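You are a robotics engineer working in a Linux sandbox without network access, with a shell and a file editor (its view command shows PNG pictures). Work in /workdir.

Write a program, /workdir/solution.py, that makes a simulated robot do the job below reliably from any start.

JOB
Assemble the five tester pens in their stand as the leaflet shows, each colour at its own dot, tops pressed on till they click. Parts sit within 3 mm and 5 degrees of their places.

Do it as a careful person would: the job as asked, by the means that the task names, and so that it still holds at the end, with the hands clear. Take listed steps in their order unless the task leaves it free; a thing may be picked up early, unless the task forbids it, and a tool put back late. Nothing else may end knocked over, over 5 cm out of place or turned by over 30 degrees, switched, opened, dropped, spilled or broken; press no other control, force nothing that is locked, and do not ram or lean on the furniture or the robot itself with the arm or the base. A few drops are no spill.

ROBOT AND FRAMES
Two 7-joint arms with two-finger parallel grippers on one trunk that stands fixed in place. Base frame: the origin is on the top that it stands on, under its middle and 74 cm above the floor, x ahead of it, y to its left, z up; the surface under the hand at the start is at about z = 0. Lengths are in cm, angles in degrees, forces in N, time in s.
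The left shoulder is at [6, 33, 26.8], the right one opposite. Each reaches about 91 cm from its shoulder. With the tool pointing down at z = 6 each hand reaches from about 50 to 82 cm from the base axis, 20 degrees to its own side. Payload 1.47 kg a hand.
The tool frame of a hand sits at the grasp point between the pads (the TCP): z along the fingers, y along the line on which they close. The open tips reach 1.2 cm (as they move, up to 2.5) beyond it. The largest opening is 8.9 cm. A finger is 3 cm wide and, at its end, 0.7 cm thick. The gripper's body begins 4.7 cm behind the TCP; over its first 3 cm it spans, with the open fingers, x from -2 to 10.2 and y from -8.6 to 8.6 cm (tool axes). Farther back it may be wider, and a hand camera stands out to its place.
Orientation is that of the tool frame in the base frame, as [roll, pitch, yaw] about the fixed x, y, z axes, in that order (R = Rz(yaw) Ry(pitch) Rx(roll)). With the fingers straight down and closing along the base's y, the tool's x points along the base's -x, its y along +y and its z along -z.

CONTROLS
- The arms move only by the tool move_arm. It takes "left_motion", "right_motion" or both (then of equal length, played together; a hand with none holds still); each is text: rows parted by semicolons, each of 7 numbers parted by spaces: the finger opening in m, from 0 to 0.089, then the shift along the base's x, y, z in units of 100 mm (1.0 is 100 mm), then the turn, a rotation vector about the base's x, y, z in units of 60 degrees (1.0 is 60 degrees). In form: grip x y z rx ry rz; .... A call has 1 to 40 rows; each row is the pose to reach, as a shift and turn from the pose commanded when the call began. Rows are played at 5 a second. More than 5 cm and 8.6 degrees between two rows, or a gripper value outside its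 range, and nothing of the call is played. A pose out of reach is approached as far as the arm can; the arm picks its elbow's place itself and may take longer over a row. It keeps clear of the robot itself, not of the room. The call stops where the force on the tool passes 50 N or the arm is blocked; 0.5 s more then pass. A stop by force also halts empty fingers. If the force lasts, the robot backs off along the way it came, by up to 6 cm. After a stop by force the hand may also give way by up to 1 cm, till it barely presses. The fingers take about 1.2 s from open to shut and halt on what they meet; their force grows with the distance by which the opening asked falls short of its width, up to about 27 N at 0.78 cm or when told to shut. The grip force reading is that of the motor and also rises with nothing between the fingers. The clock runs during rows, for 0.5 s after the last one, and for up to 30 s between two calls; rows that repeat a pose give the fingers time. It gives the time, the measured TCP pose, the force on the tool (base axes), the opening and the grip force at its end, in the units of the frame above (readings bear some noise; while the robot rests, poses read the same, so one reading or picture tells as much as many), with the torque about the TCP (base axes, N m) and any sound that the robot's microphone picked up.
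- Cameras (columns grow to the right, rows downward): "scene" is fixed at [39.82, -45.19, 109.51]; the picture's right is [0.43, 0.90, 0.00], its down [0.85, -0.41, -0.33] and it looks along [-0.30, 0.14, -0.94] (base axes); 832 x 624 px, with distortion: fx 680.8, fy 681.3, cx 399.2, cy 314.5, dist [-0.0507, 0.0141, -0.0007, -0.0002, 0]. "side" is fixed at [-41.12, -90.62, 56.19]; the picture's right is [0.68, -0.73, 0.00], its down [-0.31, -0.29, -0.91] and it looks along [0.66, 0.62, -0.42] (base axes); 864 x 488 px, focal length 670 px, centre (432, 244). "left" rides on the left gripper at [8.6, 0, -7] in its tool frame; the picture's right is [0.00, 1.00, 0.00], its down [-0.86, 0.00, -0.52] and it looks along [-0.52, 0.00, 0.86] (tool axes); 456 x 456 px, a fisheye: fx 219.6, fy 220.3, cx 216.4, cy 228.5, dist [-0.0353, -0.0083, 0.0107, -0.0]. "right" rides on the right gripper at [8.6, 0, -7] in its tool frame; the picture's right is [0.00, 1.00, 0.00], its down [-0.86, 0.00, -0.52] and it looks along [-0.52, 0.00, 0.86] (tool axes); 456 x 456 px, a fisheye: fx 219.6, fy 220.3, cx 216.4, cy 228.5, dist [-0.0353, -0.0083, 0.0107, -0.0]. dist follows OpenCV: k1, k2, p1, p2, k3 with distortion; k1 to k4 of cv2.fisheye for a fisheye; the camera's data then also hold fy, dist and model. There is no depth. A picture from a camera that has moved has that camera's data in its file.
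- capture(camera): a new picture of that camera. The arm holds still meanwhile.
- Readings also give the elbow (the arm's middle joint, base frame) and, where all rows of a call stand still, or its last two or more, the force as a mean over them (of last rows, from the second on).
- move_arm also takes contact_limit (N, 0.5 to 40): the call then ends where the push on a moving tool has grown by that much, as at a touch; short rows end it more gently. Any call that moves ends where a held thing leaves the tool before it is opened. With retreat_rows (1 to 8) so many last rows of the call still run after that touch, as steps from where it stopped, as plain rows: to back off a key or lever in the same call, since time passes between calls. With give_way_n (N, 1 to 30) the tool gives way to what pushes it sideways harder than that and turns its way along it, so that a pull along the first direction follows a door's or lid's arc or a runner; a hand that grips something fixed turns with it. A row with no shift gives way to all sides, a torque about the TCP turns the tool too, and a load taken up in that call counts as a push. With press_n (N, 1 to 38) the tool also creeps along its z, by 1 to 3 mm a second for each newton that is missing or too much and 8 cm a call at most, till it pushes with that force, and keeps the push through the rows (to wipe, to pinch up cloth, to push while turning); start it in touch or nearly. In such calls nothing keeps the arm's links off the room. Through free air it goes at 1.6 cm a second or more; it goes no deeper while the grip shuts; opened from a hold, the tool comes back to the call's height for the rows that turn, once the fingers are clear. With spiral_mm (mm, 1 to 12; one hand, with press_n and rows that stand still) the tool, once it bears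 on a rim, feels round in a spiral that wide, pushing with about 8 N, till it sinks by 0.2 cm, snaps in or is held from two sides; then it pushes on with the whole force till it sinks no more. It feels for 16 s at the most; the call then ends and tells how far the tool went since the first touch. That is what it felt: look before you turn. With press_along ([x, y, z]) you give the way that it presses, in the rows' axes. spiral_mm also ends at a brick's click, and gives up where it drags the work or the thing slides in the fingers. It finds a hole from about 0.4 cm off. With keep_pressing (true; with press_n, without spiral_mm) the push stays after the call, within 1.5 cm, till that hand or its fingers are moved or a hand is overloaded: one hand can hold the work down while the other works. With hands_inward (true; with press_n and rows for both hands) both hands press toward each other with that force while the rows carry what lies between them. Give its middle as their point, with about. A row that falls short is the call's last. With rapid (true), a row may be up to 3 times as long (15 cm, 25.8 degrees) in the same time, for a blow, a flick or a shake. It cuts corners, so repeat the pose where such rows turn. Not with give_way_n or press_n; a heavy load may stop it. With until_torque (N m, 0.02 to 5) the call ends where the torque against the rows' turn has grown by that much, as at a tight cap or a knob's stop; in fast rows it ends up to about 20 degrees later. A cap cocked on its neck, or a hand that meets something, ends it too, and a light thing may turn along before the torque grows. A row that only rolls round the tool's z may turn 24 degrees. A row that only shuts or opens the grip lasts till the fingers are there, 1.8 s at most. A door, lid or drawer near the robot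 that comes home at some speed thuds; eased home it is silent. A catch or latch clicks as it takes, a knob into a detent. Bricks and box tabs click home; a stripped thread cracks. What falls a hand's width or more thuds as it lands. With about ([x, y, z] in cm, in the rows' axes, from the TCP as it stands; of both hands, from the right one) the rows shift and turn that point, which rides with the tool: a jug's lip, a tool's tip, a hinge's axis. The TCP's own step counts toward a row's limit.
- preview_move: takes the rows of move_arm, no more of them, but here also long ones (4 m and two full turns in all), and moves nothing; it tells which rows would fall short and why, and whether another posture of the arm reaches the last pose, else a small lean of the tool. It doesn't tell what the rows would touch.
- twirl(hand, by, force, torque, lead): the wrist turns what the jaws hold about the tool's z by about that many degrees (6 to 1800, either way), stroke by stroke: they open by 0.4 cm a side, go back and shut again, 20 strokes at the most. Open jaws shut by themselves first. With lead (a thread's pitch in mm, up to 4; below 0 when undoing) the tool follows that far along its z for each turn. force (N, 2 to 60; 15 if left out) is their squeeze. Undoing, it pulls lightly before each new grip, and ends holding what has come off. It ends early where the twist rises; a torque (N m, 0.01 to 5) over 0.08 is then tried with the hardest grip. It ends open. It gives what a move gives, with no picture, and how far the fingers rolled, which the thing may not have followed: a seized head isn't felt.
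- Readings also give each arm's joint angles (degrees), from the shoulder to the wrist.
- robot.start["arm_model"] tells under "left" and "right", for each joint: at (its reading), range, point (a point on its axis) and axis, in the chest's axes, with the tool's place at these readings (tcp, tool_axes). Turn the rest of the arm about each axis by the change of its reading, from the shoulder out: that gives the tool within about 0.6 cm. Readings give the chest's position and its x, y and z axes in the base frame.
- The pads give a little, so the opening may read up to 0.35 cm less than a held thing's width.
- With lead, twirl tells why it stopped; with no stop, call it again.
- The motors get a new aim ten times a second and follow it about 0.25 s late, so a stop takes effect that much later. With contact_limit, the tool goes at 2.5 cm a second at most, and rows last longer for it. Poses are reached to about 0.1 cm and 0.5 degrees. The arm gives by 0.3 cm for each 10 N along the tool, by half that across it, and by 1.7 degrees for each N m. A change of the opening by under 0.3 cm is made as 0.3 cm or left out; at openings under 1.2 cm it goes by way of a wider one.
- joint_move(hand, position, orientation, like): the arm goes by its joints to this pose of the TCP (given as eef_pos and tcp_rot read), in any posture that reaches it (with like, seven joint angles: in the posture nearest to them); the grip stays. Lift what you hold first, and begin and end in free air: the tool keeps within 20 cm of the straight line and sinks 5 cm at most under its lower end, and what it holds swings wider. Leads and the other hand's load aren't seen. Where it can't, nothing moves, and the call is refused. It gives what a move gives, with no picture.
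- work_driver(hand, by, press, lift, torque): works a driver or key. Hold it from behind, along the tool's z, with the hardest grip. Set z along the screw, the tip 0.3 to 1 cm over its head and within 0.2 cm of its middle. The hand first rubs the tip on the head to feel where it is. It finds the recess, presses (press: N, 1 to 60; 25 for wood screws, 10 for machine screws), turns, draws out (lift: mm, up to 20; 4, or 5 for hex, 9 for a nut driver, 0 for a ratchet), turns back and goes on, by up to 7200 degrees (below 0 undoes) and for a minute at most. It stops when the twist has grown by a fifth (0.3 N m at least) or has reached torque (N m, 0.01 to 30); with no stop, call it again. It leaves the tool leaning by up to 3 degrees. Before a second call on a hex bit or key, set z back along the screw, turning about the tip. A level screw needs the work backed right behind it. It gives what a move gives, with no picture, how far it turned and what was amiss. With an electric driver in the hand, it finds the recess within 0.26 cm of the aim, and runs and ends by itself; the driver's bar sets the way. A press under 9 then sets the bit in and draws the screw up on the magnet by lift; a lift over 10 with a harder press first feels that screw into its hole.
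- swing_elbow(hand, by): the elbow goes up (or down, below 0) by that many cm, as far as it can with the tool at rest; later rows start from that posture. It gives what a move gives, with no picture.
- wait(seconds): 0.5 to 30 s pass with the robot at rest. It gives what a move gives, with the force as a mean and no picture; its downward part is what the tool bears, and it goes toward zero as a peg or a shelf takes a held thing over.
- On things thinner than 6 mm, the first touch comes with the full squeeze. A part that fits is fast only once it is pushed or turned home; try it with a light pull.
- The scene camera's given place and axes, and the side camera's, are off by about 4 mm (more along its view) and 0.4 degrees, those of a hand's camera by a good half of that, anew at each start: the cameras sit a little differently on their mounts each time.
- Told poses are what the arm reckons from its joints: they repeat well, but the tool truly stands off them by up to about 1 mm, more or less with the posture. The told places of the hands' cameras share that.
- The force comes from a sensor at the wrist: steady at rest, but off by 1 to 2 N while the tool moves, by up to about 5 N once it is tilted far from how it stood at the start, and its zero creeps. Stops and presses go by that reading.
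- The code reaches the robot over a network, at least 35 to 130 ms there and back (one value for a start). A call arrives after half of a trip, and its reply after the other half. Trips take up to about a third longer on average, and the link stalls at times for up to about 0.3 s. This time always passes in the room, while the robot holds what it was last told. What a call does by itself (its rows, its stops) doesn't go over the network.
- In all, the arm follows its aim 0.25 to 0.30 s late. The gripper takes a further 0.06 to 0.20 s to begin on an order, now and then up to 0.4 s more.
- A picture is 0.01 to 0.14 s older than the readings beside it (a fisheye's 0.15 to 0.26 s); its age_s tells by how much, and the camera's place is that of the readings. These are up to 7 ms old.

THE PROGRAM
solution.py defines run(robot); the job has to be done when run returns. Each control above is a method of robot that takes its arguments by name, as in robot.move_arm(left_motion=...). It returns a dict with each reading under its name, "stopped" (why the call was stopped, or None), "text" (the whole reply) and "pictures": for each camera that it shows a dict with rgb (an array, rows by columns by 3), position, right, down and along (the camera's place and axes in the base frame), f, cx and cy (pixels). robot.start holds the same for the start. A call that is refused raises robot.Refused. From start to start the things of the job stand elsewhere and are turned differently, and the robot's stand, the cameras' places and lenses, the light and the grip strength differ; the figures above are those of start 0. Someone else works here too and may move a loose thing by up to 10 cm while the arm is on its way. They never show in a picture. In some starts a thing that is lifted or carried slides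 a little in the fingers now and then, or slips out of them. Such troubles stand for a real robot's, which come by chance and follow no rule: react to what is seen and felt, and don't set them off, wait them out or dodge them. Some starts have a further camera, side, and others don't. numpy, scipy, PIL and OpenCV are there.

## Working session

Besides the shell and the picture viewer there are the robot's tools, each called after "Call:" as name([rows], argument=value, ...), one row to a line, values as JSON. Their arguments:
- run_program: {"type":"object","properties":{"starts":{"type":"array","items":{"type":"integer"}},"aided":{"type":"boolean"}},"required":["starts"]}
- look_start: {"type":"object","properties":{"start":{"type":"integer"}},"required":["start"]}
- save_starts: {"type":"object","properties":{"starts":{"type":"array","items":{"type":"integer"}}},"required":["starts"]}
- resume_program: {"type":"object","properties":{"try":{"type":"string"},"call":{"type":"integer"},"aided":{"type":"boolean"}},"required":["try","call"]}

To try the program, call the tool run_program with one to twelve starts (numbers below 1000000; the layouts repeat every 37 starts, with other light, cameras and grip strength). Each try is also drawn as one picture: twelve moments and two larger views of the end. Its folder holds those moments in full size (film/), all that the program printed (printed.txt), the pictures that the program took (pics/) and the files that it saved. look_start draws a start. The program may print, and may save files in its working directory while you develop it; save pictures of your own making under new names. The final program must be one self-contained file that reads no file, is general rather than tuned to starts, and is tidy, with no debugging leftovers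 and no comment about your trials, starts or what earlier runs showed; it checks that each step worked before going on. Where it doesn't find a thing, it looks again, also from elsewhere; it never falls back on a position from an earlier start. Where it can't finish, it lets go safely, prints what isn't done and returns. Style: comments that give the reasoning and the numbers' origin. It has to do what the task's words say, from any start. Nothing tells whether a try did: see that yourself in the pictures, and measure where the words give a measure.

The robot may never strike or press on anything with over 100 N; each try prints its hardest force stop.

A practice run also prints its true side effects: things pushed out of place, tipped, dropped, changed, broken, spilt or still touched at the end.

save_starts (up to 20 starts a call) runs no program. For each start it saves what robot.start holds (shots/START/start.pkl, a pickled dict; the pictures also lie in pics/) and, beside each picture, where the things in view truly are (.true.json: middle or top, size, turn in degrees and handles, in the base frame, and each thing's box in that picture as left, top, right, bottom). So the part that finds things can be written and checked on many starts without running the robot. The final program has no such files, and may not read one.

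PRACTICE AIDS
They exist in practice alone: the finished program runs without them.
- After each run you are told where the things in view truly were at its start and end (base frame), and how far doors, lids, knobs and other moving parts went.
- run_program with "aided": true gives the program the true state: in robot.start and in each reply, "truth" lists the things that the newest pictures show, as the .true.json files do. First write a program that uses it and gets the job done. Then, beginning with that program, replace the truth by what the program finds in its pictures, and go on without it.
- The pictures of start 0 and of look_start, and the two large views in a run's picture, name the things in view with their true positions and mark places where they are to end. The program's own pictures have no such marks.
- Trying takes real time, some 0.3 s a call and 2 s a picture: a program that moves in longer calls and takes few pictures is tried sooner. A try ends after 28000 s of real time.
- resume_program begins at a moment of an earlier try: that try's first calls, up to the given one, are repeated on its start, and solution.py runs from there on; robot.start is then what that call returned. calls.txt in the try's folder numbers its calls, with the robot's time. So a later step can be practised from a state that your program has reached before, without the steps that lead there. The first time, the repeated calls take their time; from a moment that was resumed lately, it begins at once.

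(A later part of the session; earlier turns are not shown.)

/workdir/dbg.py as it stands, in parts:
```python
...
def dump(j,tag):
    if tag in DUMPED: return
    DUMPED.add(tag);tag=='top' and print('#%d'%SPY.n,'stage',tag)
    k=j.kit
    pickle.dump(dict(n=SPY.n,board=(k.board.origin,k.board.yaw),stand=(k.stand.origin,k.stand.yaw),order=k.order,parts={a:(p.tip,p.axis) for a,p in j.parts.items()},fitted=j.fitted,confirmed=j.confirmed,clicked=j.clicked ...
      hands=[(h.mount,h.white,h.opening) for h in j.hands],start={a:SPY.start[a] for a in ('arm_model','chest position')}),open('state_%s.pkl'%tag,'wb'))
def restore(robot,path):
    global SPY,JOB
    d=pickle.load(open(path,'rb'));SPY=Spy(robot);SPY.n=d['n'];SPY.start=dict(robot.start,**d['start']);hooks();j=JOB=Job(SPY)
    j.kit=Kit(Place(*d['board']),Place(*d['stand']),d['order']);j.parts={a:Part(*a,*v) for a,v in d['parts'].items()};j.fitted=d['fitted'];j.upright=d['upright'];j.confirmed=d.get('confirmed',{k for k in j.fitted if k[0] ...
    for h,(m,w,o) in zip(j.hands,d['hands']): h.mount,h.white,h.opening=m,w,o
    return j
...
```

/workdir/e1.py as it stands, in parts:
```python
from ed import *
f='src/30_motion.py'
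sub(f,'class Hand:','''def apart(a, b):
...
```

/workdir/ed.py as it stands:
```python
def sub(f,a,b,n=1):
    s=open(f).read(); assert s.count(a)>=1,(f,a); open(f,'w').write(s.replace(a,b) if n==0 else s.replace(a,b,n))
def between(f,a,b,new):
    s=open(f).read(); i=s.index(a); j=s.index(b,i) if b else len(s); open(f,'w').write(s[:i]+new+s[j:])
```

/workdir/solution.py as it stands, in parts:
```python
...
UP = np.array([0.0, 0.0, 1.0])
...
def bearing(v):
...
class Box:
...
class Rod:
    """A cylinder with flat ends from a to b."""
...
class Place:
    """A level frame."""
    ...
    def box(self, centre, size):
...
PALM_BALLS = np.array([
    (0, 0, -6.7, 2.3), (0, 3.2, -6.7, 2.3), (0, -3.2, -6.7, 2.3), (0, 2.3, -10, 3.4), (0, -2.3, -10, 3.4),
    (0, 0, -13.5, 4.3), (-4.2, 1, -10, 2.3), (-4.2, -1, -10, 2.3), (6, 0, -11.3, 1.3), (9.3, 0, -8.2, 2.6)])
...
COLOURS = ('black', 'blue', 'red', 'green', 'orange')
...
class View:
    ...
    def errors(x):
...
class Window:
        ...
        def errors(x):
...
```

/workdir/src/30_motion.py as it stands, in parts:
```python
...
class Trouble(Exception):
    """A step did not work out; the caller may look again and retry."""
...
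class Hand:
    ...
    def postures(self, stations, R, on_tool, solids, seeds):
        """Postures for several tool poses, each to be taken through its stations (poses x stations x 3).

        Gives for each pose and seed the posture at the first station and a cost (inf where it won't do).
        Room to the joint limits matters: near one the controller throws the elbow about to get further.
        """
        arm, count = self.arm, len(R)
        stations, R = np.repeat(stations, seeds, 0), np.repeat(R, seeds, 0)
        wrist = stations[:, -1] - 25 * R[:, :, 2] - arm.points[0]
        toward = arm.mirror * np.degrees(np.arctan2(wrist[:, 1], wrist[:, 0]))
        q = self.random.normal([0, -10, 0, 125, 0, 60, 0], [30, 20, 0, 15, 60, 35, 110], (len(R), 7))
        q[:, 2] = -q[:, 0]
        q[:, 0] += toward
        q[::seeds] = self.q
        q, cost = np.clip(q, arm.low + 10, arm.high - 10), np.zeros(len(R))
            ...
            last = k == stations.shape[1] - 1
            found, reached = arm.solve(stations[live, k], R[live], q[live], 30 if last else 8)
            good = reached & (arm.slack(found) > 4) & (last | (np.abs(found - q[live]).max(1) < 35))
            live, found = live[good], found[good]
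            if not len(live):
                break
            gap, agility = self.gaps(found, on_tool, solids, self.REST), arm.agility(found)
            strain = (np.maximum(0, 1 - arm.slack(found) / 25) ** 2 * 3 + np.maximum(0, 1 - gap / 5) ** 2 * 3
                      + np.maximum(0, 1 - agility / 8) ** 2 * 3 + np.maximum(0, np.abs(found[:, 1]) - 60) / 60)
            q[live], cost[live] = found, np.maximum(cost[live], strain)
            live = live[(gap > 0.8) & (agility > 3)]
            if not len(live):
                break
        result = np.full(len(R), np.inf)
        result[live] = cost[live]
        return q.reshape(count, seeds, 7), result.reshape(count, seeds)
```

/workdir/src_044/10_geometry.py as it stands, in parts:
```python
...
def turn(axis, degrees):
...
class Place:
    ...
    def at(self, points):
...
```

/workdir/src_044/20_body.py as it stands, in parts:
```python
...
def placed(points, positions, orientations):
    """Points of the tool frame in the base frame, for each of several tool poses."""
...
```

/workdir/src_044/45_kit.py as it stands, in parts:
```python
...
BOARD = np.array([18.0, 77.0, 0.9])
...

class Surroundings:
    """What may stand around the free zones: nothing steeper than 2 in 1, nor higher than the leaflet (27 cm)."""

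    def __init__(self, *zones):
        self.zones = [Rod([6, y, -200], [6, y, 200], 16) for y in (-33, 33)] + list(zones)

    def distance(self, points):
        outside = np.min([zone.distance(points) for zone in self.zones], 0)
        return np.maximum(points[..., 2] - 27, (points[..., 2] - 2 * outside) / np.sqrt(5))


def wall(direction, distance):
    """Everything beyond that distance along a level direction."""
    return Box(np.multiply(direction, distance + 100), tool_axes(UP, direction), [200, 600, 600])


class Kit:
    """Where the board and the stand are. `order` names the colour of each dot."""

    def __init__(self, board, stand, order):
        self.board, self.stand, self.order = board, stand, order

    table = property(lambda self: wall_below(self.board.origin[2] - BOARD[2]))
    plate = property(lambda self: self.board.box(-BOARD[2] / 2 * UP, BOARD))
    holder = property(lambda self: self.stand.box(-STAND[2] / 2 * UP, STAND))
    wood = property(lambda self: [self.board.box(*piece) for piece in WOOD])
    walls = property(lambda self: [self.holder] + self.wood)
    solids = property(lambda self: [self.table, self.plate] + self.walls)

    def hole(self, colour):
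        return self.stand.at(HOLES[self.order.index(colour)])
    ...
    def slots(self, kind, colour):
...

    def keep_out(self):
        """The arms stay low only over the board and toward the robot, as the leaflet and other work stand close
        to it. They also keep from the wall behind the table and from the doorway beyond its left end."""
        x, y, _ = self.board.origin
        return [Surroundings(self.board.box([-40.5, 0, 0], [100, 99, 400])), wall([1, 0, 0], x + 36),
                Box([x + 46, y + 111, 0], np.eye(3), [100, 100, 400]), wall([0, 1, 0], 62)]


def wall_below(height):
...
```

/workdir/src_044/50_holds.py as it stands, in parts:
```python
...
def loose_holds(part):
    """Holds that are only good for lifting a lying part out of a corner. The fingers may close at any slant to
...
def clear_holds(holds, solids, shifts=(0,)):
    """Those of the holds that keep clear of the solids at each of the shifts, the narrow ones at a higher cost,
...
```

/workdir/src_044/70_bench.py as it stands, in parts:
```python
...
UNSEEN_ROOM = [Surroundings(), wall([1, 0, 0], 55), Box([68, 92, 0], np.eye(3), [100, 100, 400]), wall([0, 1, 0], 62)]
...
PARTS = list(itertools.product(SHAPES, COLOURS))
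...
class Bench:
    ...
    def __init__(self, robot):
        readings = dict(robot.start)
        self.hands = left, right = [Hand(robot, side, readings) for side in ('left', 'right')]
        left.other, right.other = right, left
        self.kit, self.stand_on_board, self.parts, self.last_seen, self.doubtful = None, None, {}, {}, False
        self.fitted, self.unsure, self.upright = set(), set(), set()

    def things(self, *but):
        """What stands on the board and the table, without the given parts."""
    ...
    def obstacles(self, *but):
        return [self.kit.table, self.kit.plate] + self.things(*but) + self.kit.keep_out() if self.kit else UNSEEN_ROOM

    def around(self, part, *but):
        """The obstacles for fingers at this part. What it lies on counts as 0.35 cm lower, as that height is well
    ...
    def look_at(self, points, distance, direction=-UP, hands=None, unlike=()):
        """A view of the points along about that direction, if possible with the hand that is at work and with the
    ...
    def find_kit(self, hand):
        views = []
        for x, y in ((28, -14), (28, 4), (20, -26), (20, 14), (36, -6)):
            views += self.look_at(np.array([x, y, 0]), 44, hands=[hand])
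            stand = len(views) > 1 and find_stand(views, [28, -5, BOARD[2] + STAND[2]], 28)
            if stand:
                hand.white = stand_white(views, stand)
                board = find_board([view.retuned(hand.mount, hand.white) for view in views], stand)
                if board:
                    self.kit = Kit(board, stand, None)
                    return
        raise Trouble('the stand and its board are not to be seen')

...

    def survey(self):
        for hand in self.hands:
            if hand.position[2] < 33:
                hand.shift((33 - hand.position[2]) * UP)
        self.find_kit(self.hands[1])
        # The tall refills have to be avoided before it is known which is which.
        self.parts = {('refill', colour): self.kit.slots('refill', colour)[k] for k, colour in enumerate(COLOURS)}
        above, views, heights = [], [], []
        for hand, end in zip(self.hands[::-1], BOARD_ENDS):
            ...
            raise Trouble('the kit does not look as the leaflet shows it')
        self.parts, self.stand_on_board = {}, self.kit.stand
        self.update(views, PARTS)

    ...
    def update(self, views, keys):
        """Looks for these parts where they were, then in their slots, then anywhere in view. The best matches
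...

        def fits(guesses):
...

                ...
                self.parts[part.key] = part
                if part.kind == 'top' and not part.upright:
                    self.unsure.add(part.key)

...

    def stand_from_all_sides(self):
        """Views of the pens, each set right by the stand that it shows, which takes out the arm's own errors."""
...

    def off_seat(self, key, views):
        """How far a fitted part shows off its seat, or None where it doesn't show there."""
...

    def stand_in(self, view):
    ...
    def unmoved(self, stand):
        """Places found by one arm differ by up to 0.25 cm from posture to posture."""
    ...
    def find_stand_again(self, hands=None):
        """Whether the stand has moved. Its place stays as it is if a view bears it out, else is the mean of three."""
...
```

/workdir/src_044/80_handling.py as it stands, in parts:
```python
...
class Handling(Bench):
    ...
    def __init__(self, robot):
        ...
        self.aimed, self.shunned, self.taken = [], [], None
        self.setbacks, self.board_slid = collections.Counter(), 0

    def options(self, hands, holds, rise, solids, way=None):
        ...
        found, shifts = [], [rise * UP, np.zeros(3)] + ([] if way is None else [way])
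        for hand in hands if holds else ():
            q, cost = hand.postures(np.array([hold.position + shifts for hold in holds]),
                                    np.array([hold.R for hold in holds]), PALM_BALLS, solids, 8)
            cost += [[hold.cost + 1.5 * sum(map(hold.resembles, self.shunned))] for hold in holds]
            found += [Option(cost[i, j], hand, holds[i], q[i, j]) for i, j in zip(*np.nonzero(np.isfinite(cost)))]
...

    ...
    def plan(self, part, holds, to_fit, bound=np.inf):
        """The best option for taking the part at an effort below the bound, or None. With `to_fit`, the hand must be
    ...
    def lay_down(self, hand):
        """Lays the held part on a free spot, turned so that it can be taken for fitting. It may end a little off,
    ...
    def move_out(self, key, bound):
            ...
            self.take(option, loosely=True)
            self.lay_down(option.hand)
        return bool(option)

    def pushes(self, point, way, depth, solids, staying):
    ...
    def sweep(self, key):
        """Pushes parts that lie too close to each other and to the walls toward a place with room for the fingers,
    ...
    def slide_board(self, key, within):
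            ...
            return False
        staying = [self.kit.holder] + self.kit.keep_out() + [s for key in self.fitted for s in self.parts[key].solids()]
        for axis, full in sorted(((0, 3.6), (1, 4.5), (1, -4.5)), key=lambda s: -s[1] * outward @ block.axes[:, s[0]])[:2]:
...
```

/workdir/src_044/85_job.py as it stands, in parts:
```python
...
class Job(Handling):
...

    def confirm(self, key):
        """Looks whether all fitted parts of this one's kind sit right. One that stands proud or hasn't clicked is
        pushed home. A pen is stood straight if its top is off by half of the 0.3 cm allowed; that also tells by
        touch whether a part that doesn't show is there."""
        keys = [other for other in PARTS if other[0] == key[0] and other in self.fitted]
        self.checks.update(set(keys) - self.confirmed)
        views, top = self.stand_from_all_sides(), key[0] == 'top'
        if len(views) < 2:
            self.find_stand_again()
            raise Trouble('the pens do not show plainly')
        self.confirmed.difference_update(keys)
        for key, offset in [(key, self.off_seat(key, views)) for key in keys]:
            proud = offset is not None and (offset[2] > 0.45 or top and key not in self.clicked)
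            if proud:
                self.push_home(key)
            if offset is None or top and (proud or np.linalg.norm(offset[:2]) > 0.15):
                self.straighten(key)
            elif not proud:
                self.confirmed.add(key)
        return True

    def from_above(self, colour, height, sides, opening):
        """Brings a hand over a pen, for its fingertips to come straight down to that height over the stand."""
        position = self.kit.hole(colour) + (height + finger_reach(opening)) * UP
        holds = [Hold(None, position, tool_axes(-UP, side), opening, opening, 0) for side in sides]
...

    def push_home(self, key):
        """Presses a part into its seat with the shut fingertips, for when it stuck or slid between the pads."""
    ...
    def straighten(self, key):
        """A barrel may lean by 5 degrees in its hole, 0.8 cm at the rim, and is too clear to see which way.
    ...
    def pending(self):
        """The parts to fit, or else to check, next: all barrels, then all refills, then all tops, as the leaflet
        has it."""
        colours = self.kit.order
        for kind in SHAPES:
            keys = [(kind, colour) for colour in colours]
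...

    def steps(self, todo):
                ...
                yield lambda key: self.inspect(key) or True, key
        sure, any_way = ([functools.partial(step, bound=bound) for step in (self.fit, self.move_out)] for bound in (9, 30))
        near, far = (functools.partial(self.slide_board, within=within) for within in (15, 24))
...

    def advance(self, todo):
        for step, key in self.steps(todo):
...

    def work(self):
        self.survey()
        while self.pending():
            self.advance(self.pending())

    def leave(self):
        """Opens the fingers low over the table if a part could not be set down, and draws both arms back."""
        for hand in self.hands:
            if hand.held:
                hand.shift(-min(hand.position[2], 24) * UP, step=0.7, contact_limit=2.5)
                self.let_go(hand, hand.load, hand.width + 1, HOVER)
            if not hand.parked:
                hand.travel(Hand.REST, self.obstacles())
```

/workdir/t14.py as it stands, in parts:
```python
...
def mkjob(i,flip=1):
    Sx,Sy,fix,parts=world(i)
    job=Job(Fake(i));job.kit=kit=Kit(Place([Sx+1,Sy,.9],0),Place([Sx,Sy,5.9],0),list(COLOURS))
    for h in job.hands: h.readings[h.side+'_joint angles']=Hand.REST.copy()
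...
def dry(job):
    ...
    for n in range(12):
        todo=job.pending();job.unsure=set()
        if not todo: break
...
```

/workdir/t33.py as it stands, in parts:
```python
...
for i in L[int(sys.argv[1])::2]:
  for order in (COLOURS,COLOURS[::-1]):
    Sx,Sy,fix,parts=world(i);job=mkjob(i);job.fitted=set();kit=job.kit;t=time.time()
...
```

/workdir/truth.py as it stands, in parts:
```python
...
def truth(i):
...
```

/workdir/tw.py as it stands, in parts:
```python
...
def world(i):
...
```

```bash
cd /workdir && cat > e2.py <<'P'
from ed import *
f='src/45_kit.py'
between(f,'class Surroundings:','def wall(','''class Surroundings:
    """What may stand around the free zones: nothing steeper than 2 in 1, nor higher than the leaflet (27 cm)."""

    def __init__(self, *zones):
        self.zones = [Rod([6, y, -200], [6, y, 200], 16) for y in (-33, 33)] + list(zones)

    def outside(self, points):
        return np.min([zone.distance(points) for zone in self.zones], 0)

    def distance(self, points):
        return np.maximum(points[..., 2] - 27, (points[..., 2] - 2 * self.outside(points)) / np.sqrt(5))

    def admit(self, point):
        """Where a part is seen lying in the open, there is room for the fingers too."""
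        if self.outside(point) > -3:
            self.zones.append(Rod(point - 200 * UP, point + 200 * UP, 4))


''')
between(f,'    def keep_out(self):','','')
s=open(f).read().rstrip()+'\n';open(f,'w').write(s)
sub(f,'class Kit:','''def room_around(board):
    """The arms stay low only over the board and toward the robot, as the leaflet stands 1.5 cm behind it and other
    work beside it. They also keep from the wall behind the table and from the doorway beyond its left end."""
    x, y, _ = board.origin
    return [Surroundings(board.box([-39.7, 0, 0], [100, 99, 400])), wall([1, 0, 0], x + 36), wall([0, 1, 0], 62),
            Box([x + 46, y + 111, 0], np.eye(3), [100, 100, 400])]


class Kit:''')
sub(f,'table = property(lambda self: wall_below(self.board.origin[2] - BOARD[2]))','table = property(lambda self: Box((self.board.origin[2] - BOARD[2] - 5) * UP, np.eye(3), [400, 400, 10]))')
f='src/70_bench.py'
sub(f,'''        self.kit, self.stand_on_board, self.parts, self.last_seen, self.doubtful = None, None, {}, {}, False
''','''        self.kit, self.room, self.stand_on_board, self.doubtful = None, UNSEEN_ROOM, None, False
        self.parts, self.last_seen = {}, {}
''')
sub(f,'''        return [self.kit.table, self.kit.plate] + self.things(*but) + self.kit.keep_out() if self.kit else UNSEEN_ROOM
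''','''        return self.room + ([self.kit.table, self.kit.plate] + self.things(*but) if self.kit else [])
''')
sub(f,"self.kit = Kit(board, stand, None)\n","self.kit, self.room = Kit(board, stand, None), room_around(board)\n")
sub(f,'''    def survey(self):
''','''    def survey(self):
        self.kit, self.room = None, UNSEEN_ROOM
''')
sub(f,"self.parts, self.stand_on_board = {}, self.kit.stand\n","self.parts, self.stand_on_board, self.room = {}, self.kit.stand, room_around(self.kit.board)\n")
sub(f,'''                if part.kind == 'top' and not part.upright:
''','''                self.room[0].admit(part.centre)
                if part.kind == 'top' and not part.upright:
''')
between(f,'    def stand_from_all_sides','    def off_seat','''    def pen_views(self):
        """Views of the pens from the dots' side and from both ends. Each is set right by the stand that it shows,
        which takes out the arm's own errors."""
        views, known = [], self.kit.stand
        for direction in ([0.7, 0, -1], [0.2, -0.45, -1], [0.2, 0.45, -1]):
            for view in self.look_at(known.origin + 5 * UP, 21, known.axes @ direction):
                stand = self.stand_in(view)
                if self.unmoved(stand):
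                    swing = known.axes @ stand.axes.T
                    view.place, view.axes = known.origin + swing @ (view.place - stand.origin), swing @ view.axes
                    views.append(view)
        return views

''')
f='src/80_handling.py'
sub(f,'''        for hand in hands if holds else ():
            q, cost = hand.postures(np.array([hold.position + shifts for hold in holds]),
                                    np.array([hold.R for hold in holds]), PALM_BALLS, solids, 8)
''','''        for hand in hands if holds else ():
            positions, R = np.array([hold.position + shifts for hold in holds]), np.array([hold.R for hold in holds])
            q, cost = hand.postures(positions, R, PALM_BALLS, solids, seeds=np.clip(200 // len(holds), 8, 40))
''')
sub(f,"staying = [self.kit.holder] + self.kit.keep_out() + [","staying = [self.kit.holder] + self.room + [")
sub(f,"self.setbacks, self.board_slid = collections.Counter(), 0","self.setbacks, self.laid_out, self.board_slid = collections.Counter(), set(), 0")
sub(f,"            self.lay_down(option.hand)\n","            self.lay_down(option.hand)\n            self.laid_out.add(key)\n")
f='src/85_job.py'
between(f,'    def confirm(self','    def from_above','''    def confirm(self, key):
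        """Looks whether all fitted parts of this one's kind sit right. One that stands proud or hasn't clicked is
        pushed home. A pen is stood straight if its top seems off by half of the 0.3 cm allowed; a little more is
        put down to the camera each time that this has been done. Little shows of a barrel in its hole, so where
        the pictures don't tell, the fingers feel for it."""
        keys = [other for other in PARTS if other[0] == key[0] and other in self.fitted]
        self.checks.update(set(keys) - self.confirmed)
        views, top = self.pen_views(), key[0] == 'top'
        if len(views) < 2:
            self.find_stand_again()
            raise Trouble('the pens do not show plainly')
        self.confirmed.difference_update(keys)
        for key, offset in [(key, self.off_seat(key, views)) for key in keys]:
            proud = offset is not None and (offset[2] > 0.45 or top and key not in self.clicked)
            askew = offset is None or top and (proud or np.hypot(*offset[:2]) > 0.11 + 0.04 * self.checks[key])
            if proud:
                self.push_home(key)
            if askew:
                self.straighten(key)
            if not (askew if top else proud):
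                self.confirmed.add(key)
        return True

''')
sub(f,'''        has it."""
        colours = self.kit.order
''','''        has it. The row is filled from its right end, where the barrels' holds leave the least choice."""
        colours = self.kit.order[::-1]
''')
between(f,"        sure, any_way = (","    def advance",'''        sure_fit, any_fit, sure_move, any_move = (functools.partial(step, bound=bound)
                                                  for step in (self.fit, self.move_out) for bound in (9, 30))
        near, far = (functools.partial(self.slide_board, within=within) for within in (15, 24))
        # Only a top that lies where it was found stands to gain from being moved first.
        yield from ((any_fit, key) for key in todo if key[0] != 'top' or key in self.laid_out)
        yield from itertools.product((sure_fit, sure_move, near, self.sweep, any_fit, any_move, far), todo)

''')
between(f,"    def work(self):","    def leave",'''    def work(self):
        for _ in range(3):
            try:
                self.survey()
            except Trouble as trouble:
                print('Setback:', trouble)
            else:
                while self.pending():
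                    self.advance(self.pending())
                return

''')
f='src/30_motion.py'
sub(f,"np.maximum(0, np.abs(found[:, 1]) - 60) / 60)","np.maximum(0, np.abs(found[:, 1]) - 60) / 60\n                      + 0.7 * (found[:, 5] < 0))")
sub(f,"""throws the elbow about to get further.
""","""throws the elbow about to get further.
        A wrist bent backward is slow to get into and out of.
""")
sub('t14.py',"job.kit=kit=Kit(Place([Sx+1,Sy,.9],0),Place([Sx,Sy,5.9],0),list(COLOURS))","job.kit=kit=Kit(Place([Sx+1,Sy,.9],0),Place([Sx,Sy,5.9],0),list(COLOURS));job.room=room_around(kit.board)")
sub('t14.py',"job.unsure=set()","job.unsure=set();job.confirmed=set(job.fitted)")
sub('dbg.py',"j.parts={a:Part","j.room=room_around(Place(*d.get('room',d['board'])));j.laid_out=d.get('laid',set());j.parts={a:Part")
sub('dbg.py',"pickle.dump(dict(n=SPY.n,board=","pickle.dump(dict(n=SPY.n,laid=j.laid_out,room=(j.room[0].zones[2].centre+39.7*j.room[0].zones[2].axes[:,0],bearing(j.room[0].zones[2].axes[:,0])),board=")
sub('t33.py',"for order in (COLOURS,COLOURS[::-1]):","for order in (COLOURS[::-1],):")
P
python3 e2.py && ./build.sh dbg.py && grep -n "keep_out\|wall_below\|stand_from_all" solution.py
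export OMP_NUM_THREADS=1; (timeout 550 python3 t33.py 0 > o0.txt 2>&1 & timeout 550 python3 t33.py 1 > o1.txt 2>&1; wait); cat o0.txt o1.txt
```

```text
25 21 -20 orange r30:0.2/3.2(8) r30:0.2/3.4(9) r30:0.2/3.3(5) r30:0.2/3.1(14) r30:0.2/3.3(12) 3s
7 21 -10 orange r30:0.2/3.3(6) r30:0.2/3.3(5) r30:0.2/3.3(3) r30:0.2/3.2(10) r30:0.2/3.2(10) 2s
2 21 6 orange l30:0.2/6.2(3) r30:0.2/3.3(3) l30:0.2/6.0(2) l30:0.2/5.5(3) l30:0.2/6.0(4) 3s
5 26 -14 orange r30:0.2/3.2(8) r30:0.2/3.4(9) r30:0.2/3.3(9) r30:0.2/3.1(18) r30:0.2/3.1(16) 3s
3 31 -14 orange r30:0.2/3.3(9) r30:0.2/2.8(10) r30:0.2/2.7(12) r30:0.2/2.9(24) r30:0.2/2.6(28) 2s
4 31 6 orange l30:0.2/5.3(18) r30:0.2/3.5(15) l30:0.2/5.2(15) l30:0.2/5.0(16) l35:0.1/6.5(14) 3s
0 21 -14 orange r30:0.2/3.2(7) r30:0.2/3.4(4) r30:0.2/3.3(3) r30:0.2/3.1(11) r30:0.2/3.2(10) 3s
8 21 -4 orange r30:0.2/3.5(3) r30:0.2/3.3(2) r30:0.2/3.3(2) r30:0.2/3.9(9) r30:0.2/3.2(8) 2s
11 26 -20 orange r30:0.2/3.2(6) r30:0.2/3.3(8) r30:0.2/3.3(10) r30:0.2/3.1(20) r30:0.2/2.8(18) 2s
12 26 -10 orange r30:0.2/3.3(10) r30:0.2/3.3(8) r30:0.2/3.3(7) r30:0.2/3.5(18) r30:0.2/3.2(13) 2s
1 31 -4 orange l30:0.2/4.6(12) r30:0.2/2.6(14) r30:0.2/3.0(17) l30:0.2/5.2(27) r30:0.2/3.0(19) 2s
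```

```bash
cd /workdir && export OMP_NUM_THREADS=1; (timeout 570 python3 t14.py 0 > o0.txt 2>&1 & timeout 570 python3 t14.py 1 > o1.txt 2>&1; wait); cat o0.txt o1.txt | sort -n
```

```text
                 ~~~~~~~~~~~~~~^^
                 ~~~~~~~~~~~~~~^^
                ~~~~~~~~~~~~^^^^^^^^^^^^^^^^^^^^^^^^^^^^^^^^^^^^^^^^^^^^^^^^^^^
                ~~~~~~~~~~~~^^^^^^^^^^^^^^^^^^^^^^^^^^^^^^^^^^^^^^^^^^^^^^^^^^^
            ^^^^^^^^^^^^^^^^^^^^^
            ^^^^^^^^^^^^^^^^^^^^^
           ~~~~~~~~~~~~~~~^^^
           ~~~~~~~~~~~~~~~^^^
       ~~~^^^^^^^^^^^^^^^^^^^^^^^^^^^^^^^^^^
       ~~~^^^^^^^^^^^^^^^^^^^^^^^^^^^^^^^^^^
       ~~~~^^^
       ~~~~^^^
    for view in self.look_at(known.origin + 5 * UP, 21, known.axes @ direction):
    for view in self.look_at(known.origin + 5 * UP, 21, known.axes @ direction):
    hand.travel(q, self.obstacles())
    hand.travel(q, self.obstacles())
    if all(self.joint_step(q) for q in legs):
    if all(self.joint_step(q) for q in legs):
    if all(self.joint_step(q) for q in legs):
    if all(self.joint_step(q) for q in legs):
    if step(k): break
    if step(k): break
    reply = self.robot.joint_move(hand=self.side, position=position.tolist(), like=q.tolist(),
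    reply = self.robot.joint_move(hand=self.side, position=position.tolist(), like=q.tolist(),
    self.go(hand, q[np.unravel_index(cost.argmin(), cost.shape)])
    self.go(hand, q[np.unravel_index(cost.argmin(), cost.shape)])
    views, top = self.pen_views(), key[0] == 'top'
    views, top = self.pen_views(), key[0] == 'top'
    ~~~~~~~^^^^^^^^^^^^^^^^^^^^^^^^^^^^^^^^^^^^^^^^^^^^^^^^^^^^^^
    ~~~~~~~^^^^^^^^^^^^^^^^^^^^^^^^^^^^^^^^^^^^^^^^^^^^^^^^^^^^^^
    ~~~~~~~~~~~^^^^^^^^^^^^^^^^^^^^^
    ~~~~~~~~~~~^^^^^^^^^^^^^^^^^^^^^
  File "/workdir/src/30_motion.py", line 163, in <genexpr>
  File "/workdir/src/30_motion.py", line 163, in <genexpr>
  File "/workdir/src/30_motion.py", line 163, in travel
  File "/workdir/src/30_motion.py", line 163, in travel
  File "/workdir/src/30_motion.py", line 170, in joint_step
  File "/workdir/src/30_motion.py", line 170, in joint_step
  File "/workdir/src/70_bench.py", line 206, in pen_views
  File "/workdir/src/70_bench.py", line 206, in pen_views
  File "/workdir/src/70_bench.py", line 52, in go
  File "/workdir/src/70_bench.py", line 52, in go
  File "/workdir/src/70_bench.py", line 70, in look_at
  File "/workdir/src/70_bench.py", line 70, in look_at
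  File "/workdir/src/85_job.py", line 96, in confirm
  File "/workdir/src/85_job.py", line 96, in confirm
  File "/workdir/t14.py", line 37, in <module>
  File "/workdir/t14.py", line 37, in <module>
AttributeError: 'Fake' object has no attribute 'joint_move'
AttributeError: 'Fake' object has no attribute 'joint_move'
Traceback (most recent call last):
Traceback (most recent call last):
```

```bash
cd /workdir && python3 - <<'P'
from ed import *
sub('t14.py',"todo=job.pending();job.unsure=set();job.confirmed=set(job.fitted)","job.confirmed=set(job.fitted);todo=job.pending();job.unsure=set()")
P
export OMP_NUM_THREADS=1; (timeout 570 python3 t14.py 0 > o0.txt 2>&1 & timeout 570 python3 t14.py 1 > o1.txt 2>&1; wait); cat o0.txt o1.txt | sort -n
```

```text
0 red:Le2.3/3 [SLIDE gre r 4,0 c3.8] ora:S2.5/8 blu:Le3.1/6 [sweep bla l 1,-6 c5.0] bla:Le2.9/7 STUCK green
1 red:L4.5/6 blu:L0.6/2 
2 red:Le<0.9/5 blu:L<4.7/8 [SLIDE bla r 0,5 c1.8] bla:L4.8/9 
3 gre:Le<0.8/4 red:L2.8/4 blu:L3.2/6 bla:L3.0/4 
4 red:S<0.8/9 gre:Le1.7/4 blu:Le<1.7/4 
5 ora:Le4.9/8 gre:L<2.7/6 red:Le1.3/3 blu:Le5.4/7 bla:L1.3/3 
6 red:Le<1.2/4 blu:L4.2/6 bla:Le1.1/3 
7 [SLIDE ora l 4,0 c4.6] [sweep ora l 1,-6 c7.9] [sweep ora r 1,-6 c7.3] ora:Le4.9/7 [sweep red r 0,-4 c5.3] red:L0.3/1 blu:Le2.8/6 
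8 red:S0.5/8 bla:L<3.9/8 [SLIDE ora r 0,5 c1.7] [sweep ora l 0,6 c3.4] ora:Le<0.9/4 
9 ora:L2.9/7 red:L0.6/2 blu:Le4.0/7 
10 red:L<1.6/5 blu:L<1.1/4 
11 red:S2.0/9 blu:L0.7/2 bla:L2.7/5 
12 bla:L3.2/6 [SLIDE ora l 4,0 c1.9] ora:L<4.1/7 [sweep red r 0,-5 c2.4] red:L3.2/5 blu:L0.9/3 
13 red:L<1.9/5 blu:L<2.4/5 ora:L<3.2/6 bla:L4.6/6 
14 bla:L1.7/3 [sweep red l -0,-6 c3.0] red:S<0.3/3 blu:Le<2.6/5 
15 gre:L<2.4/7 red:L3.7/5 bla:L4.1/6 blu:L3.9/5 
16 red:Le<1.1/5 [SLIDE blu r 0,5 c1.8] blu:Le<1.4/6 
17 red:S0.3/4 blu:Le2.0/6 ora:L2.8/7 [SLIDE gre r 4,0 c3.9] gre:Le<3.7/8 
18 red:Le1.2/3 blu:Le5.0/7 bla:L2.1/4 
19 red:L2.4/4 blu:Le1.0/4 [SLIDE bla l 4,0 c4.7] bla:Le4.5/7 
20 [sweep red r -0,-6 c2.8] red:L0.7/2 blu:Le1.0/2 
21 red:S0.5/4 gre:L<0.5/4 [sweep blu l -0,-6 c2.6] blu:L0.8/4 
22 red:Le0.6/3 blu:L<3.0/5 bla:Le<1.9/4 
23 red:L<1.2/5 blu:L<2.9/6 bla:Le<0.8/3 
24 bla:L<4.5/7 [sweep red l -0,-3 c3.2] red:L<0.5/3 blu:L<2.6/6 
25 ora:L2.8/6 red:L3.1/6 [sweep bla r -0,-6 c5.1] [sweep bla r -0,-5 c3.2] bla:L0.3/1 
26 red:S0.8/3 ora:L1.7/5 
27 red:S0.4/4 bla:Le2.3/4 
28 [SLIDE gre r 0,5 c1.8] [sweep gre l 0,6 c3.8] gre:L<0.5/4 [sweep red l -0,-6 c1.8] red:L1.4/4 blu:Le<0.6/5 
29 ora:Le1.9/3 red:L<3.6/6 blu:Le<2.2/5 bla:L2.2/4 
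30 ora:Le5.6/9 red:L0.3/2 [sweep blu r -0,-6 c4.2] blu:L1.9/3 bla:L2.8/4 
31 red:Le<0.6/4 blu:L<1.5/4 
32 [SLIDE red r 0,5 c1.8] red:Le<4.0/8 [sweep blu r -0,-6 c2.9] [sweep blu l -0,-5 c1.5] blu:L<1.3/4 bla:L<1.1/4 
33 red:S0.3/5 [SLIDE ora r -0,-5 c1.7] [sweep ora r -0,-6 c4.7] ora:L4.0/7 [sweep blu r -0,-6 c2.5] [sweep blu r -0,-2 c2.2] bla:L1.7/3 blu:S0.6/7 STUCK green
34 red:Le1.5/3 blu:L3.3/7 
35 ora:Le<1.9/5 red:Le<2.7/6 bla:L<0.3/3 
36 red:S1.7/5 ora:Le4.4/8 blu:Le3.3/5 bla:Le0.9/3 
```

```bash
cd /workdir && cat > t43.py <<'P'
from t14 import *
def plot(job,S=14):
    im=np.full((60*S//1,50*S,3),255,np.uint8)
    def px(p): return [int((-p[1]+4)*S),int((48-p[0])*S)]
    im=np.full((50*S,62*S,3),255,np.uint8)
    for b in [job.kit.plate]+job.kit.walls:
        c=np.array([(1,1,1),(1,-1,1),(-1,-1,1),(-1,1,1)])*b.half@b.axes.T+b.centre
        cv2.polylines(im,[np.array([px(p) for p in c])],True,(0,0,0),1)
    cv2.circle(im,px([6,-33]),8*S,(128,128,128),1)
    col=dict(black=(0,0,0),blue=(255,0,0),red=(0,0,255),green=(0,160,0),orange=(0,128,255))
    for k,p in job.parts.items():
        if k[0]=='top':
            if p.upright: cv2.circle(im,px(p.tip),int(.65*S),col[k[1]],2)
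            else: cv2.line(im,px(p.at(.6)),px(p.at(3)),col[k[1]],int(1.3*S));cv2.circle(im,px(p.at(3.3)),3,(255,255,255),-1)
    return im
if __name__=='__main__':
    ims=[]
    for i in map(int,sys.argv[1:]):
        job=mkjob(i);ims.append(plot(job,11))
        print(i,job.kit.stand.origin,[(k[1],(p.centre-job.kit.board.origin).round(1),int(bearing(p.axis))) for k,p in job.parts.items() if k[0]=='top' and not p.upright])
    cv2.imwrite('v/a.png',np.hstack(ims))
P
python3 t43.py 0 33
```

```text
0 [ 20.8 -14.5   5.9] [('black', array([  1.1, -24.4,   0.6]), 107), ('blue', array([  1.2, -33.4,   0.6]), 74), ('red', array([  4.3, -39.9,  -0.2]), -22), ('green', array([ -3.4, -12.2,   0.6]), -177), ('orange', array([ -0.8, -14.1,   0.6]), -109)]
33 [ 20.8 -19.5   5.9] [('black', array([ -0.8, -30.1,   0.6]), 116), ('blue', array([  1.1, -31.6,   0.6]), 88), ('red', array([  1.8, -42.3,  -0.2]), -17), ('green', array([ -3.8, -13.8,   0.6]), 136), ('orange', array([ -7.2, -21.5,   0.6]), 59)]
```

View /workdir/v/a.png

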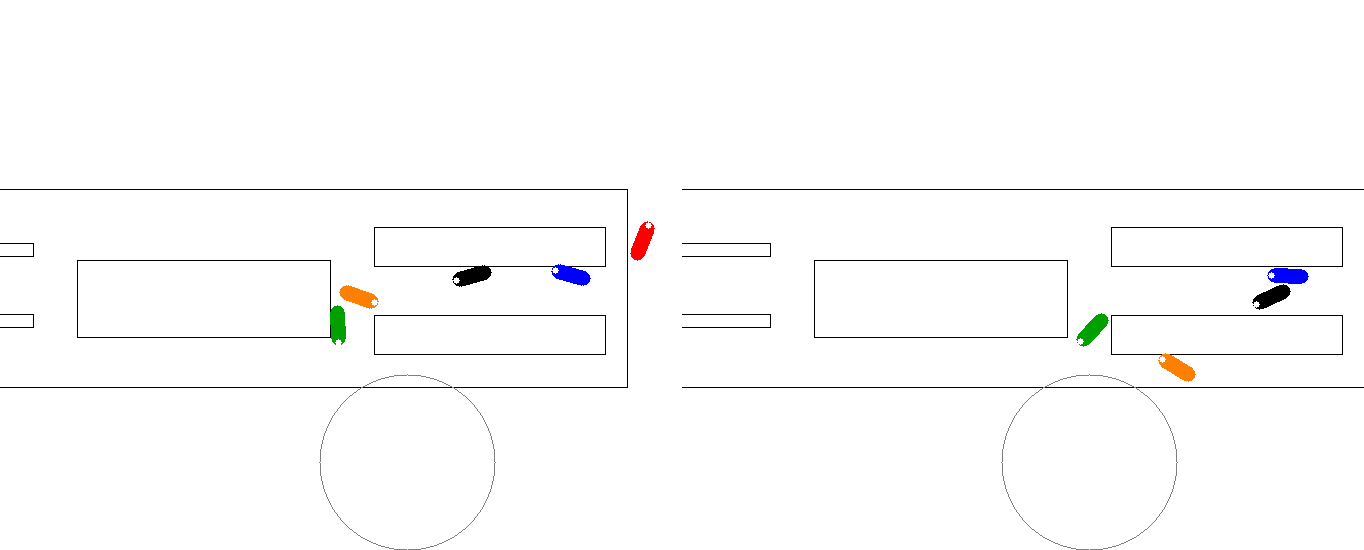

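```bash
cd /workdir && cat > t44.py <<'P'
from t14 import *
def early(job):
    kit=job.kit;job.fitted=set()
    for n,c in enumerate(('blue','orange','red','black','green')):
        job.parts['barrel',c]=kit.slots('barrel',c)[n];job.parts['refill',c]=kit.slots('refill',c)[4-n]
def slide(job,d):
    d=np.array(d,float);B=job.kit.board;piv=B.at(np.array([0,19,0]))
    a=np.degrees(d[0]/45);T=turn(UP,a);d=d*[0,1,0]
    mv=lambda p:piv+T@(p-piv)+d
    job.kit.board=Place(mv(B.origin),B.yaw+a);job.kit.stand=Place(mv(job.kit.stand.origin),job.kit.stand.yaw+a)
    job.parts={b:p.placed(mv(p.tip),T@p.axis) for b,p in job.parts.items()}
if __name__=='__main__':
  i=int(sys.argv[1]);k=('top','green')
  for e in (0,1):
    for d in ([0,0,0],[3.6,0,0],[0,4.5,0],[0,-4.5,0],[2.5,3.2,0]):
        job=mkjob(i)
        for c in COLOURS:
            if c!='green': del job.parts['top',c]
        if e: early(job)
        slide(job,d);p=job.parts[k];log=dry(job)
        H=loose_holds(p);n=len(clear_holds(H,job.around(p,k)))
        r=job.plan(p,loose_holds(p),False,30)
        s=job.sweep(k)
        print(i,'early' if e else 'late',d,n,r and (r.hand.side,r.hold.style,'%.1f %.1f w%.1f'%(r.hold.cost,r.effort,r.hold.width)),log,flush=True)
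P
export OMP_NUM_THREADS=1; (timeout 570 python3 t44.py 0 > o0.txt 2>&1 & timeout 570 python3 t44.py 33 > o1.txt 2>&1; wait); cat o0.txt o1.txt
```

```text
0 late [0, 0, 0] 0 None []
0 late [3.6, 0, 0] 18 ('left', (np.int64(8), np.float64(10.0)), '2.7 7.4 w3.7') []
0 late [0, 4.5, 0] 7 ('left', (np.int64(8), np.float64(10.0)), '2.4 6.7 w3.7') []
0 late [0, -4.5, 0] 0 None []
0 late [2.5, 3.2, 0] 17 ('left', (np.int64(8), np.float64(10.0)), '2.5 6.9 w3.7') []
0 early [0, 0, 0] 12 ('left', (np.int64(8), np.float64(0.1)), '3.5 7.5 w3.7') []
0 early [3.6, 0, 0] 110 ('left', (np.int64(8), np.float64(0.1)), '2.0 5.1 w3.7') []
0 early [0, 4.5, 0] 90 ('left', (np.int64(8), np.float64(0.1)), '2.3 5.4 w3.7') []
0 early [0, -4.5, 0] 0 None []
0 early [2.5, 3.2, 0] 96 ('left', (np.int64(8), np.float64(0.1)), '2.1 5.2 w3.7') []
33 late [0, 0, 0] 0 None []
33 late [3.6, 0, 0] 0 None []
33 late [0, 4.5, 0] 0 None []
33 late [0, -4.5, 0] 0 None []
33 late [2.5, 3.2, 0] 0 None []
33 early [0, 0, 0] 0 None []
33 early [3.6, 0, 0] 0 None []
33 early [0, 4.5, 0] 0 None []
33 early [0, -4.5, 0] 0 None []
33 early [2.5, 3.2, 0] 0 None []
```

```bash
cd /workdir && cat > t45.py <<'P'
from t44 import *
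i=33;k=('top','green')
e=int(sys.argv[1])
for d in ([5,0,0],[6.5,0,0],[9,0,0],[0,8,0],[0,12,0],[3.6,4.5,0],[5,4.5,0],[3.6,-4.5,0],[20,0,0]):
        job=mkjob(i)
        for c in COLOURS:
            if c!='green': del job.parts['top',c]
        if e: early(job)
        slide(job,d);p=job.parts[k];log=dry(job)
        H=loose_holds(p);n=len(clear_holds(H,job.around(p,k)))
        r=job.plan(p,loose_holds(p),False,30)
        s=job.sweep(k)
        print(i,'early' if e else 'late',d,n,r and (r.hand.side,r.hold.style,'%.1f %.1f w%.1f'%(r.hold.cost,r.effort,r.hold.width)),log,flush=True)
P
export OMP_NUM_THREADS=1; (timeout 570 python3 t45.py 0 > o0.txt 2>&1 & timeout 570 python3 t45.py 1 > o1.txt 2>&1; wait); cat o0.txt o1.txt
```

```text
33 late [5, 0, 0] 15 ('right', (np.int64(9), np.float64(10.0)), '4.2 8.6 w1.3') []
33 late [6.5, 0, 0] 23 ('right', (np.int64(9), np.float64(-0.1)), '3.1 8.4 w1.3') []
33 late [9, 0, 0] 15 ('right', (np.int64(9), np.float64(10.0)), '4.4 8.8 w1.3') []
33 late [0, 8, 0] 3 ('left', (np.int64(8), np.float64(10.0)), '5.4 9.7 w1.3') []
33 late [0, 12, 0] 9 ('left', (np.int64(9), np.float64(10.0)), '4.3 8.1 w1.3') []
33 late [3.6, 4.5, 0] 2 ('left', (np.int64(8), np.float64(10.0)), '4.7 9.2 w1.3') []
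33 late [5, 4.5, 0] 15 ('left', (np.int64(9), np.float64(10.0)), '3.8 8.2 w1.3') []
33 late [3.6, -4.5, 0] 13 ('right', (np.int64(8), np.float64(10.0)), '4.1 9.5 w1.3') []
33 late [20, 0, 0] 0 None []
33 early [5, 0, 0] 74 ('left', (np.int64(3), np.float64(-0.1)), '3.2 6.8 w1.3') []
33 early [6.5, 0, 0] 74 ('left', (np.int64(9), np.float64(0.1)), '3.1 6.6 w1.3') []
33 early [9, 0, 0] 74 ('left', (np.int64(3), np.float64(-0.1)), '3.2 6.7 w1.3') []
33 early [0, 8, 0] 54 ('left', (np.int64(3), np.float64(-0.1)), '3.0 6.0 w1.3') []
33 early [0, 12, 0] 64 ('left', (np.int64(3), np.float64(-0.1)), '3.0 5.9 w1.3') ['l -5,0 c2.8']
33 early [3.6, 4.5, 0] 44 ('left', (np.int64(3), np.float64(-0.1)), '3.6 6.7 w1.3') []
33 early [5, 4.5, 0] 74 ('left', (np.int64(9), np.float64(0.1)), '3.2 6.2 w1.3') []
33 early [3.6, -4.5, 0] 62 ('right', (np.int64(8), np.float64(-10.0)), '4.1 8.0 w1.3') []
33 early [20, 0, 0] 0 None []
```

```bash
cd /workdir && cat truth.py && cat > t46.py <<'P'
from t14 import *
for i in range(37):
    t=truth(i);Sx,Sy,_,_=world(i)
    o=[(k,v) for k,v in t.items() if not any(w in k for w in ('barrel','refill','pen top'))]
    print(i,'%.0f %.0f'%(Sx,Sy),*['%s (%.1f,%.1f) %s y%d |'%(k,v['centre'][0]-Sx-1,v['centre'][1]-Sy,np.round(v.get('size',0)),v.get('yaw',0)) for k,v in o if 'centre' in v and 'leaf' in k])
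print([k for k,v in o])
P
python3 t46.py
```

```text
import json,glob
def truth(i):
    d={}
    for f in glob.glob(f'shots/{i}/pics/*.true.json'):
        for t in json.load(open(f))['things']:
            d[t['name']]=t
    return d
0 21 -14
1 31 -4 tester pen leaflet (26.1,9.4) [42. 19. 26.] y-85 |
2 21 6 tester pen leaflet (22.6,-1.2) [42. 19. 26.] y-94 |
3 31 -14
4 31 6 tester pen leaflet (24.0,-9.1) [42. 19. 26.] y-85 |
5 26 -14
6 31 6
7 21 -10 tester pen leaflet (21.6,-10.5) [42. 19. 26.] y-89 |
8 21 -4 tester pen leaflet (26.1,4.4) [42. 19. 26.] y-89 |
9 21 -14 tester pen leaflet (23.5,-0.5) [42. 19. 26.] y-90 |
10 21 6 tester pen leaflet (27.6,1.7) [42. 19. 26.] y-92 |
11 26 -20 tester pen leaflet (26.6,4.4) [42. 19. 26.] y-89 |
12 26 -10 tester pen leaflet (23.9,-11.9) [42. 19. 26.] y-90 |
13 31 6
14 31 6
15 26 -20 tester pen leaflet (24.7,-0.6) [42. 19. 26.] y-85 |
16 21 6 tester pen leaflet (24.0,0.5) [42. 19. 26.] y-84 |
17 21 -14 tester pen leaflet (23.3,7.3) [42. 19. 26.] y-95 |
18 26 -14 tester pen leaflet (23.6,-8.4) [42. 19. 26.] y-87 |
19 21 -10 tester pen leaflet (26.9,-8.2) [42. 19. 26.] y-89 |
20 26 -14 tester pen leaflet (27.1,7.2) [42. 19. 26.] y-87 |
21 21 -4
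22 31 6 tester pen leaflet (21.9,-2.9) [42. 19. 26.] y-94 |
23 21 6 tester pen leaflet (24.7,1.0) [42. 19. 26.] y-87 |
24 21 6 tester pen leaflet (24.1,0.9) [42. 19. 26.] y-84 |
25 21 -20
26 26 -14 tester pen leaflet (24.2,9.7) [42. 19. 26.] y-95 |
27 26 -20
28 21 -4 tester pen leaflet (22.5,2.1) [42. 19. 26.] y-96 |
29 31 6 tester pen leaflet (21.7,5.3) [42. 19. 26.] y-87 |
30 26 -14
31 21 6 tester pen leaflet (23.8,-2.0) [42. 19. 26.] y-90 |
32 21 6 tester pen leaflet (27.6,-2.7) [42. 19. 26.] y-91 |
33 21 -20 tester pen leaflet (23.7,7.7) [42. 19. 26.] y-93 |
34 21 -14
35 21 6 tester pen leaflet (24.9,5.7) [42. 19. 26.] y-89 |
36 26 -14 tester pen leaflet (25.3,-5.2) [42. 19. 26.] y-88 |
['tester pen leaflet']
```

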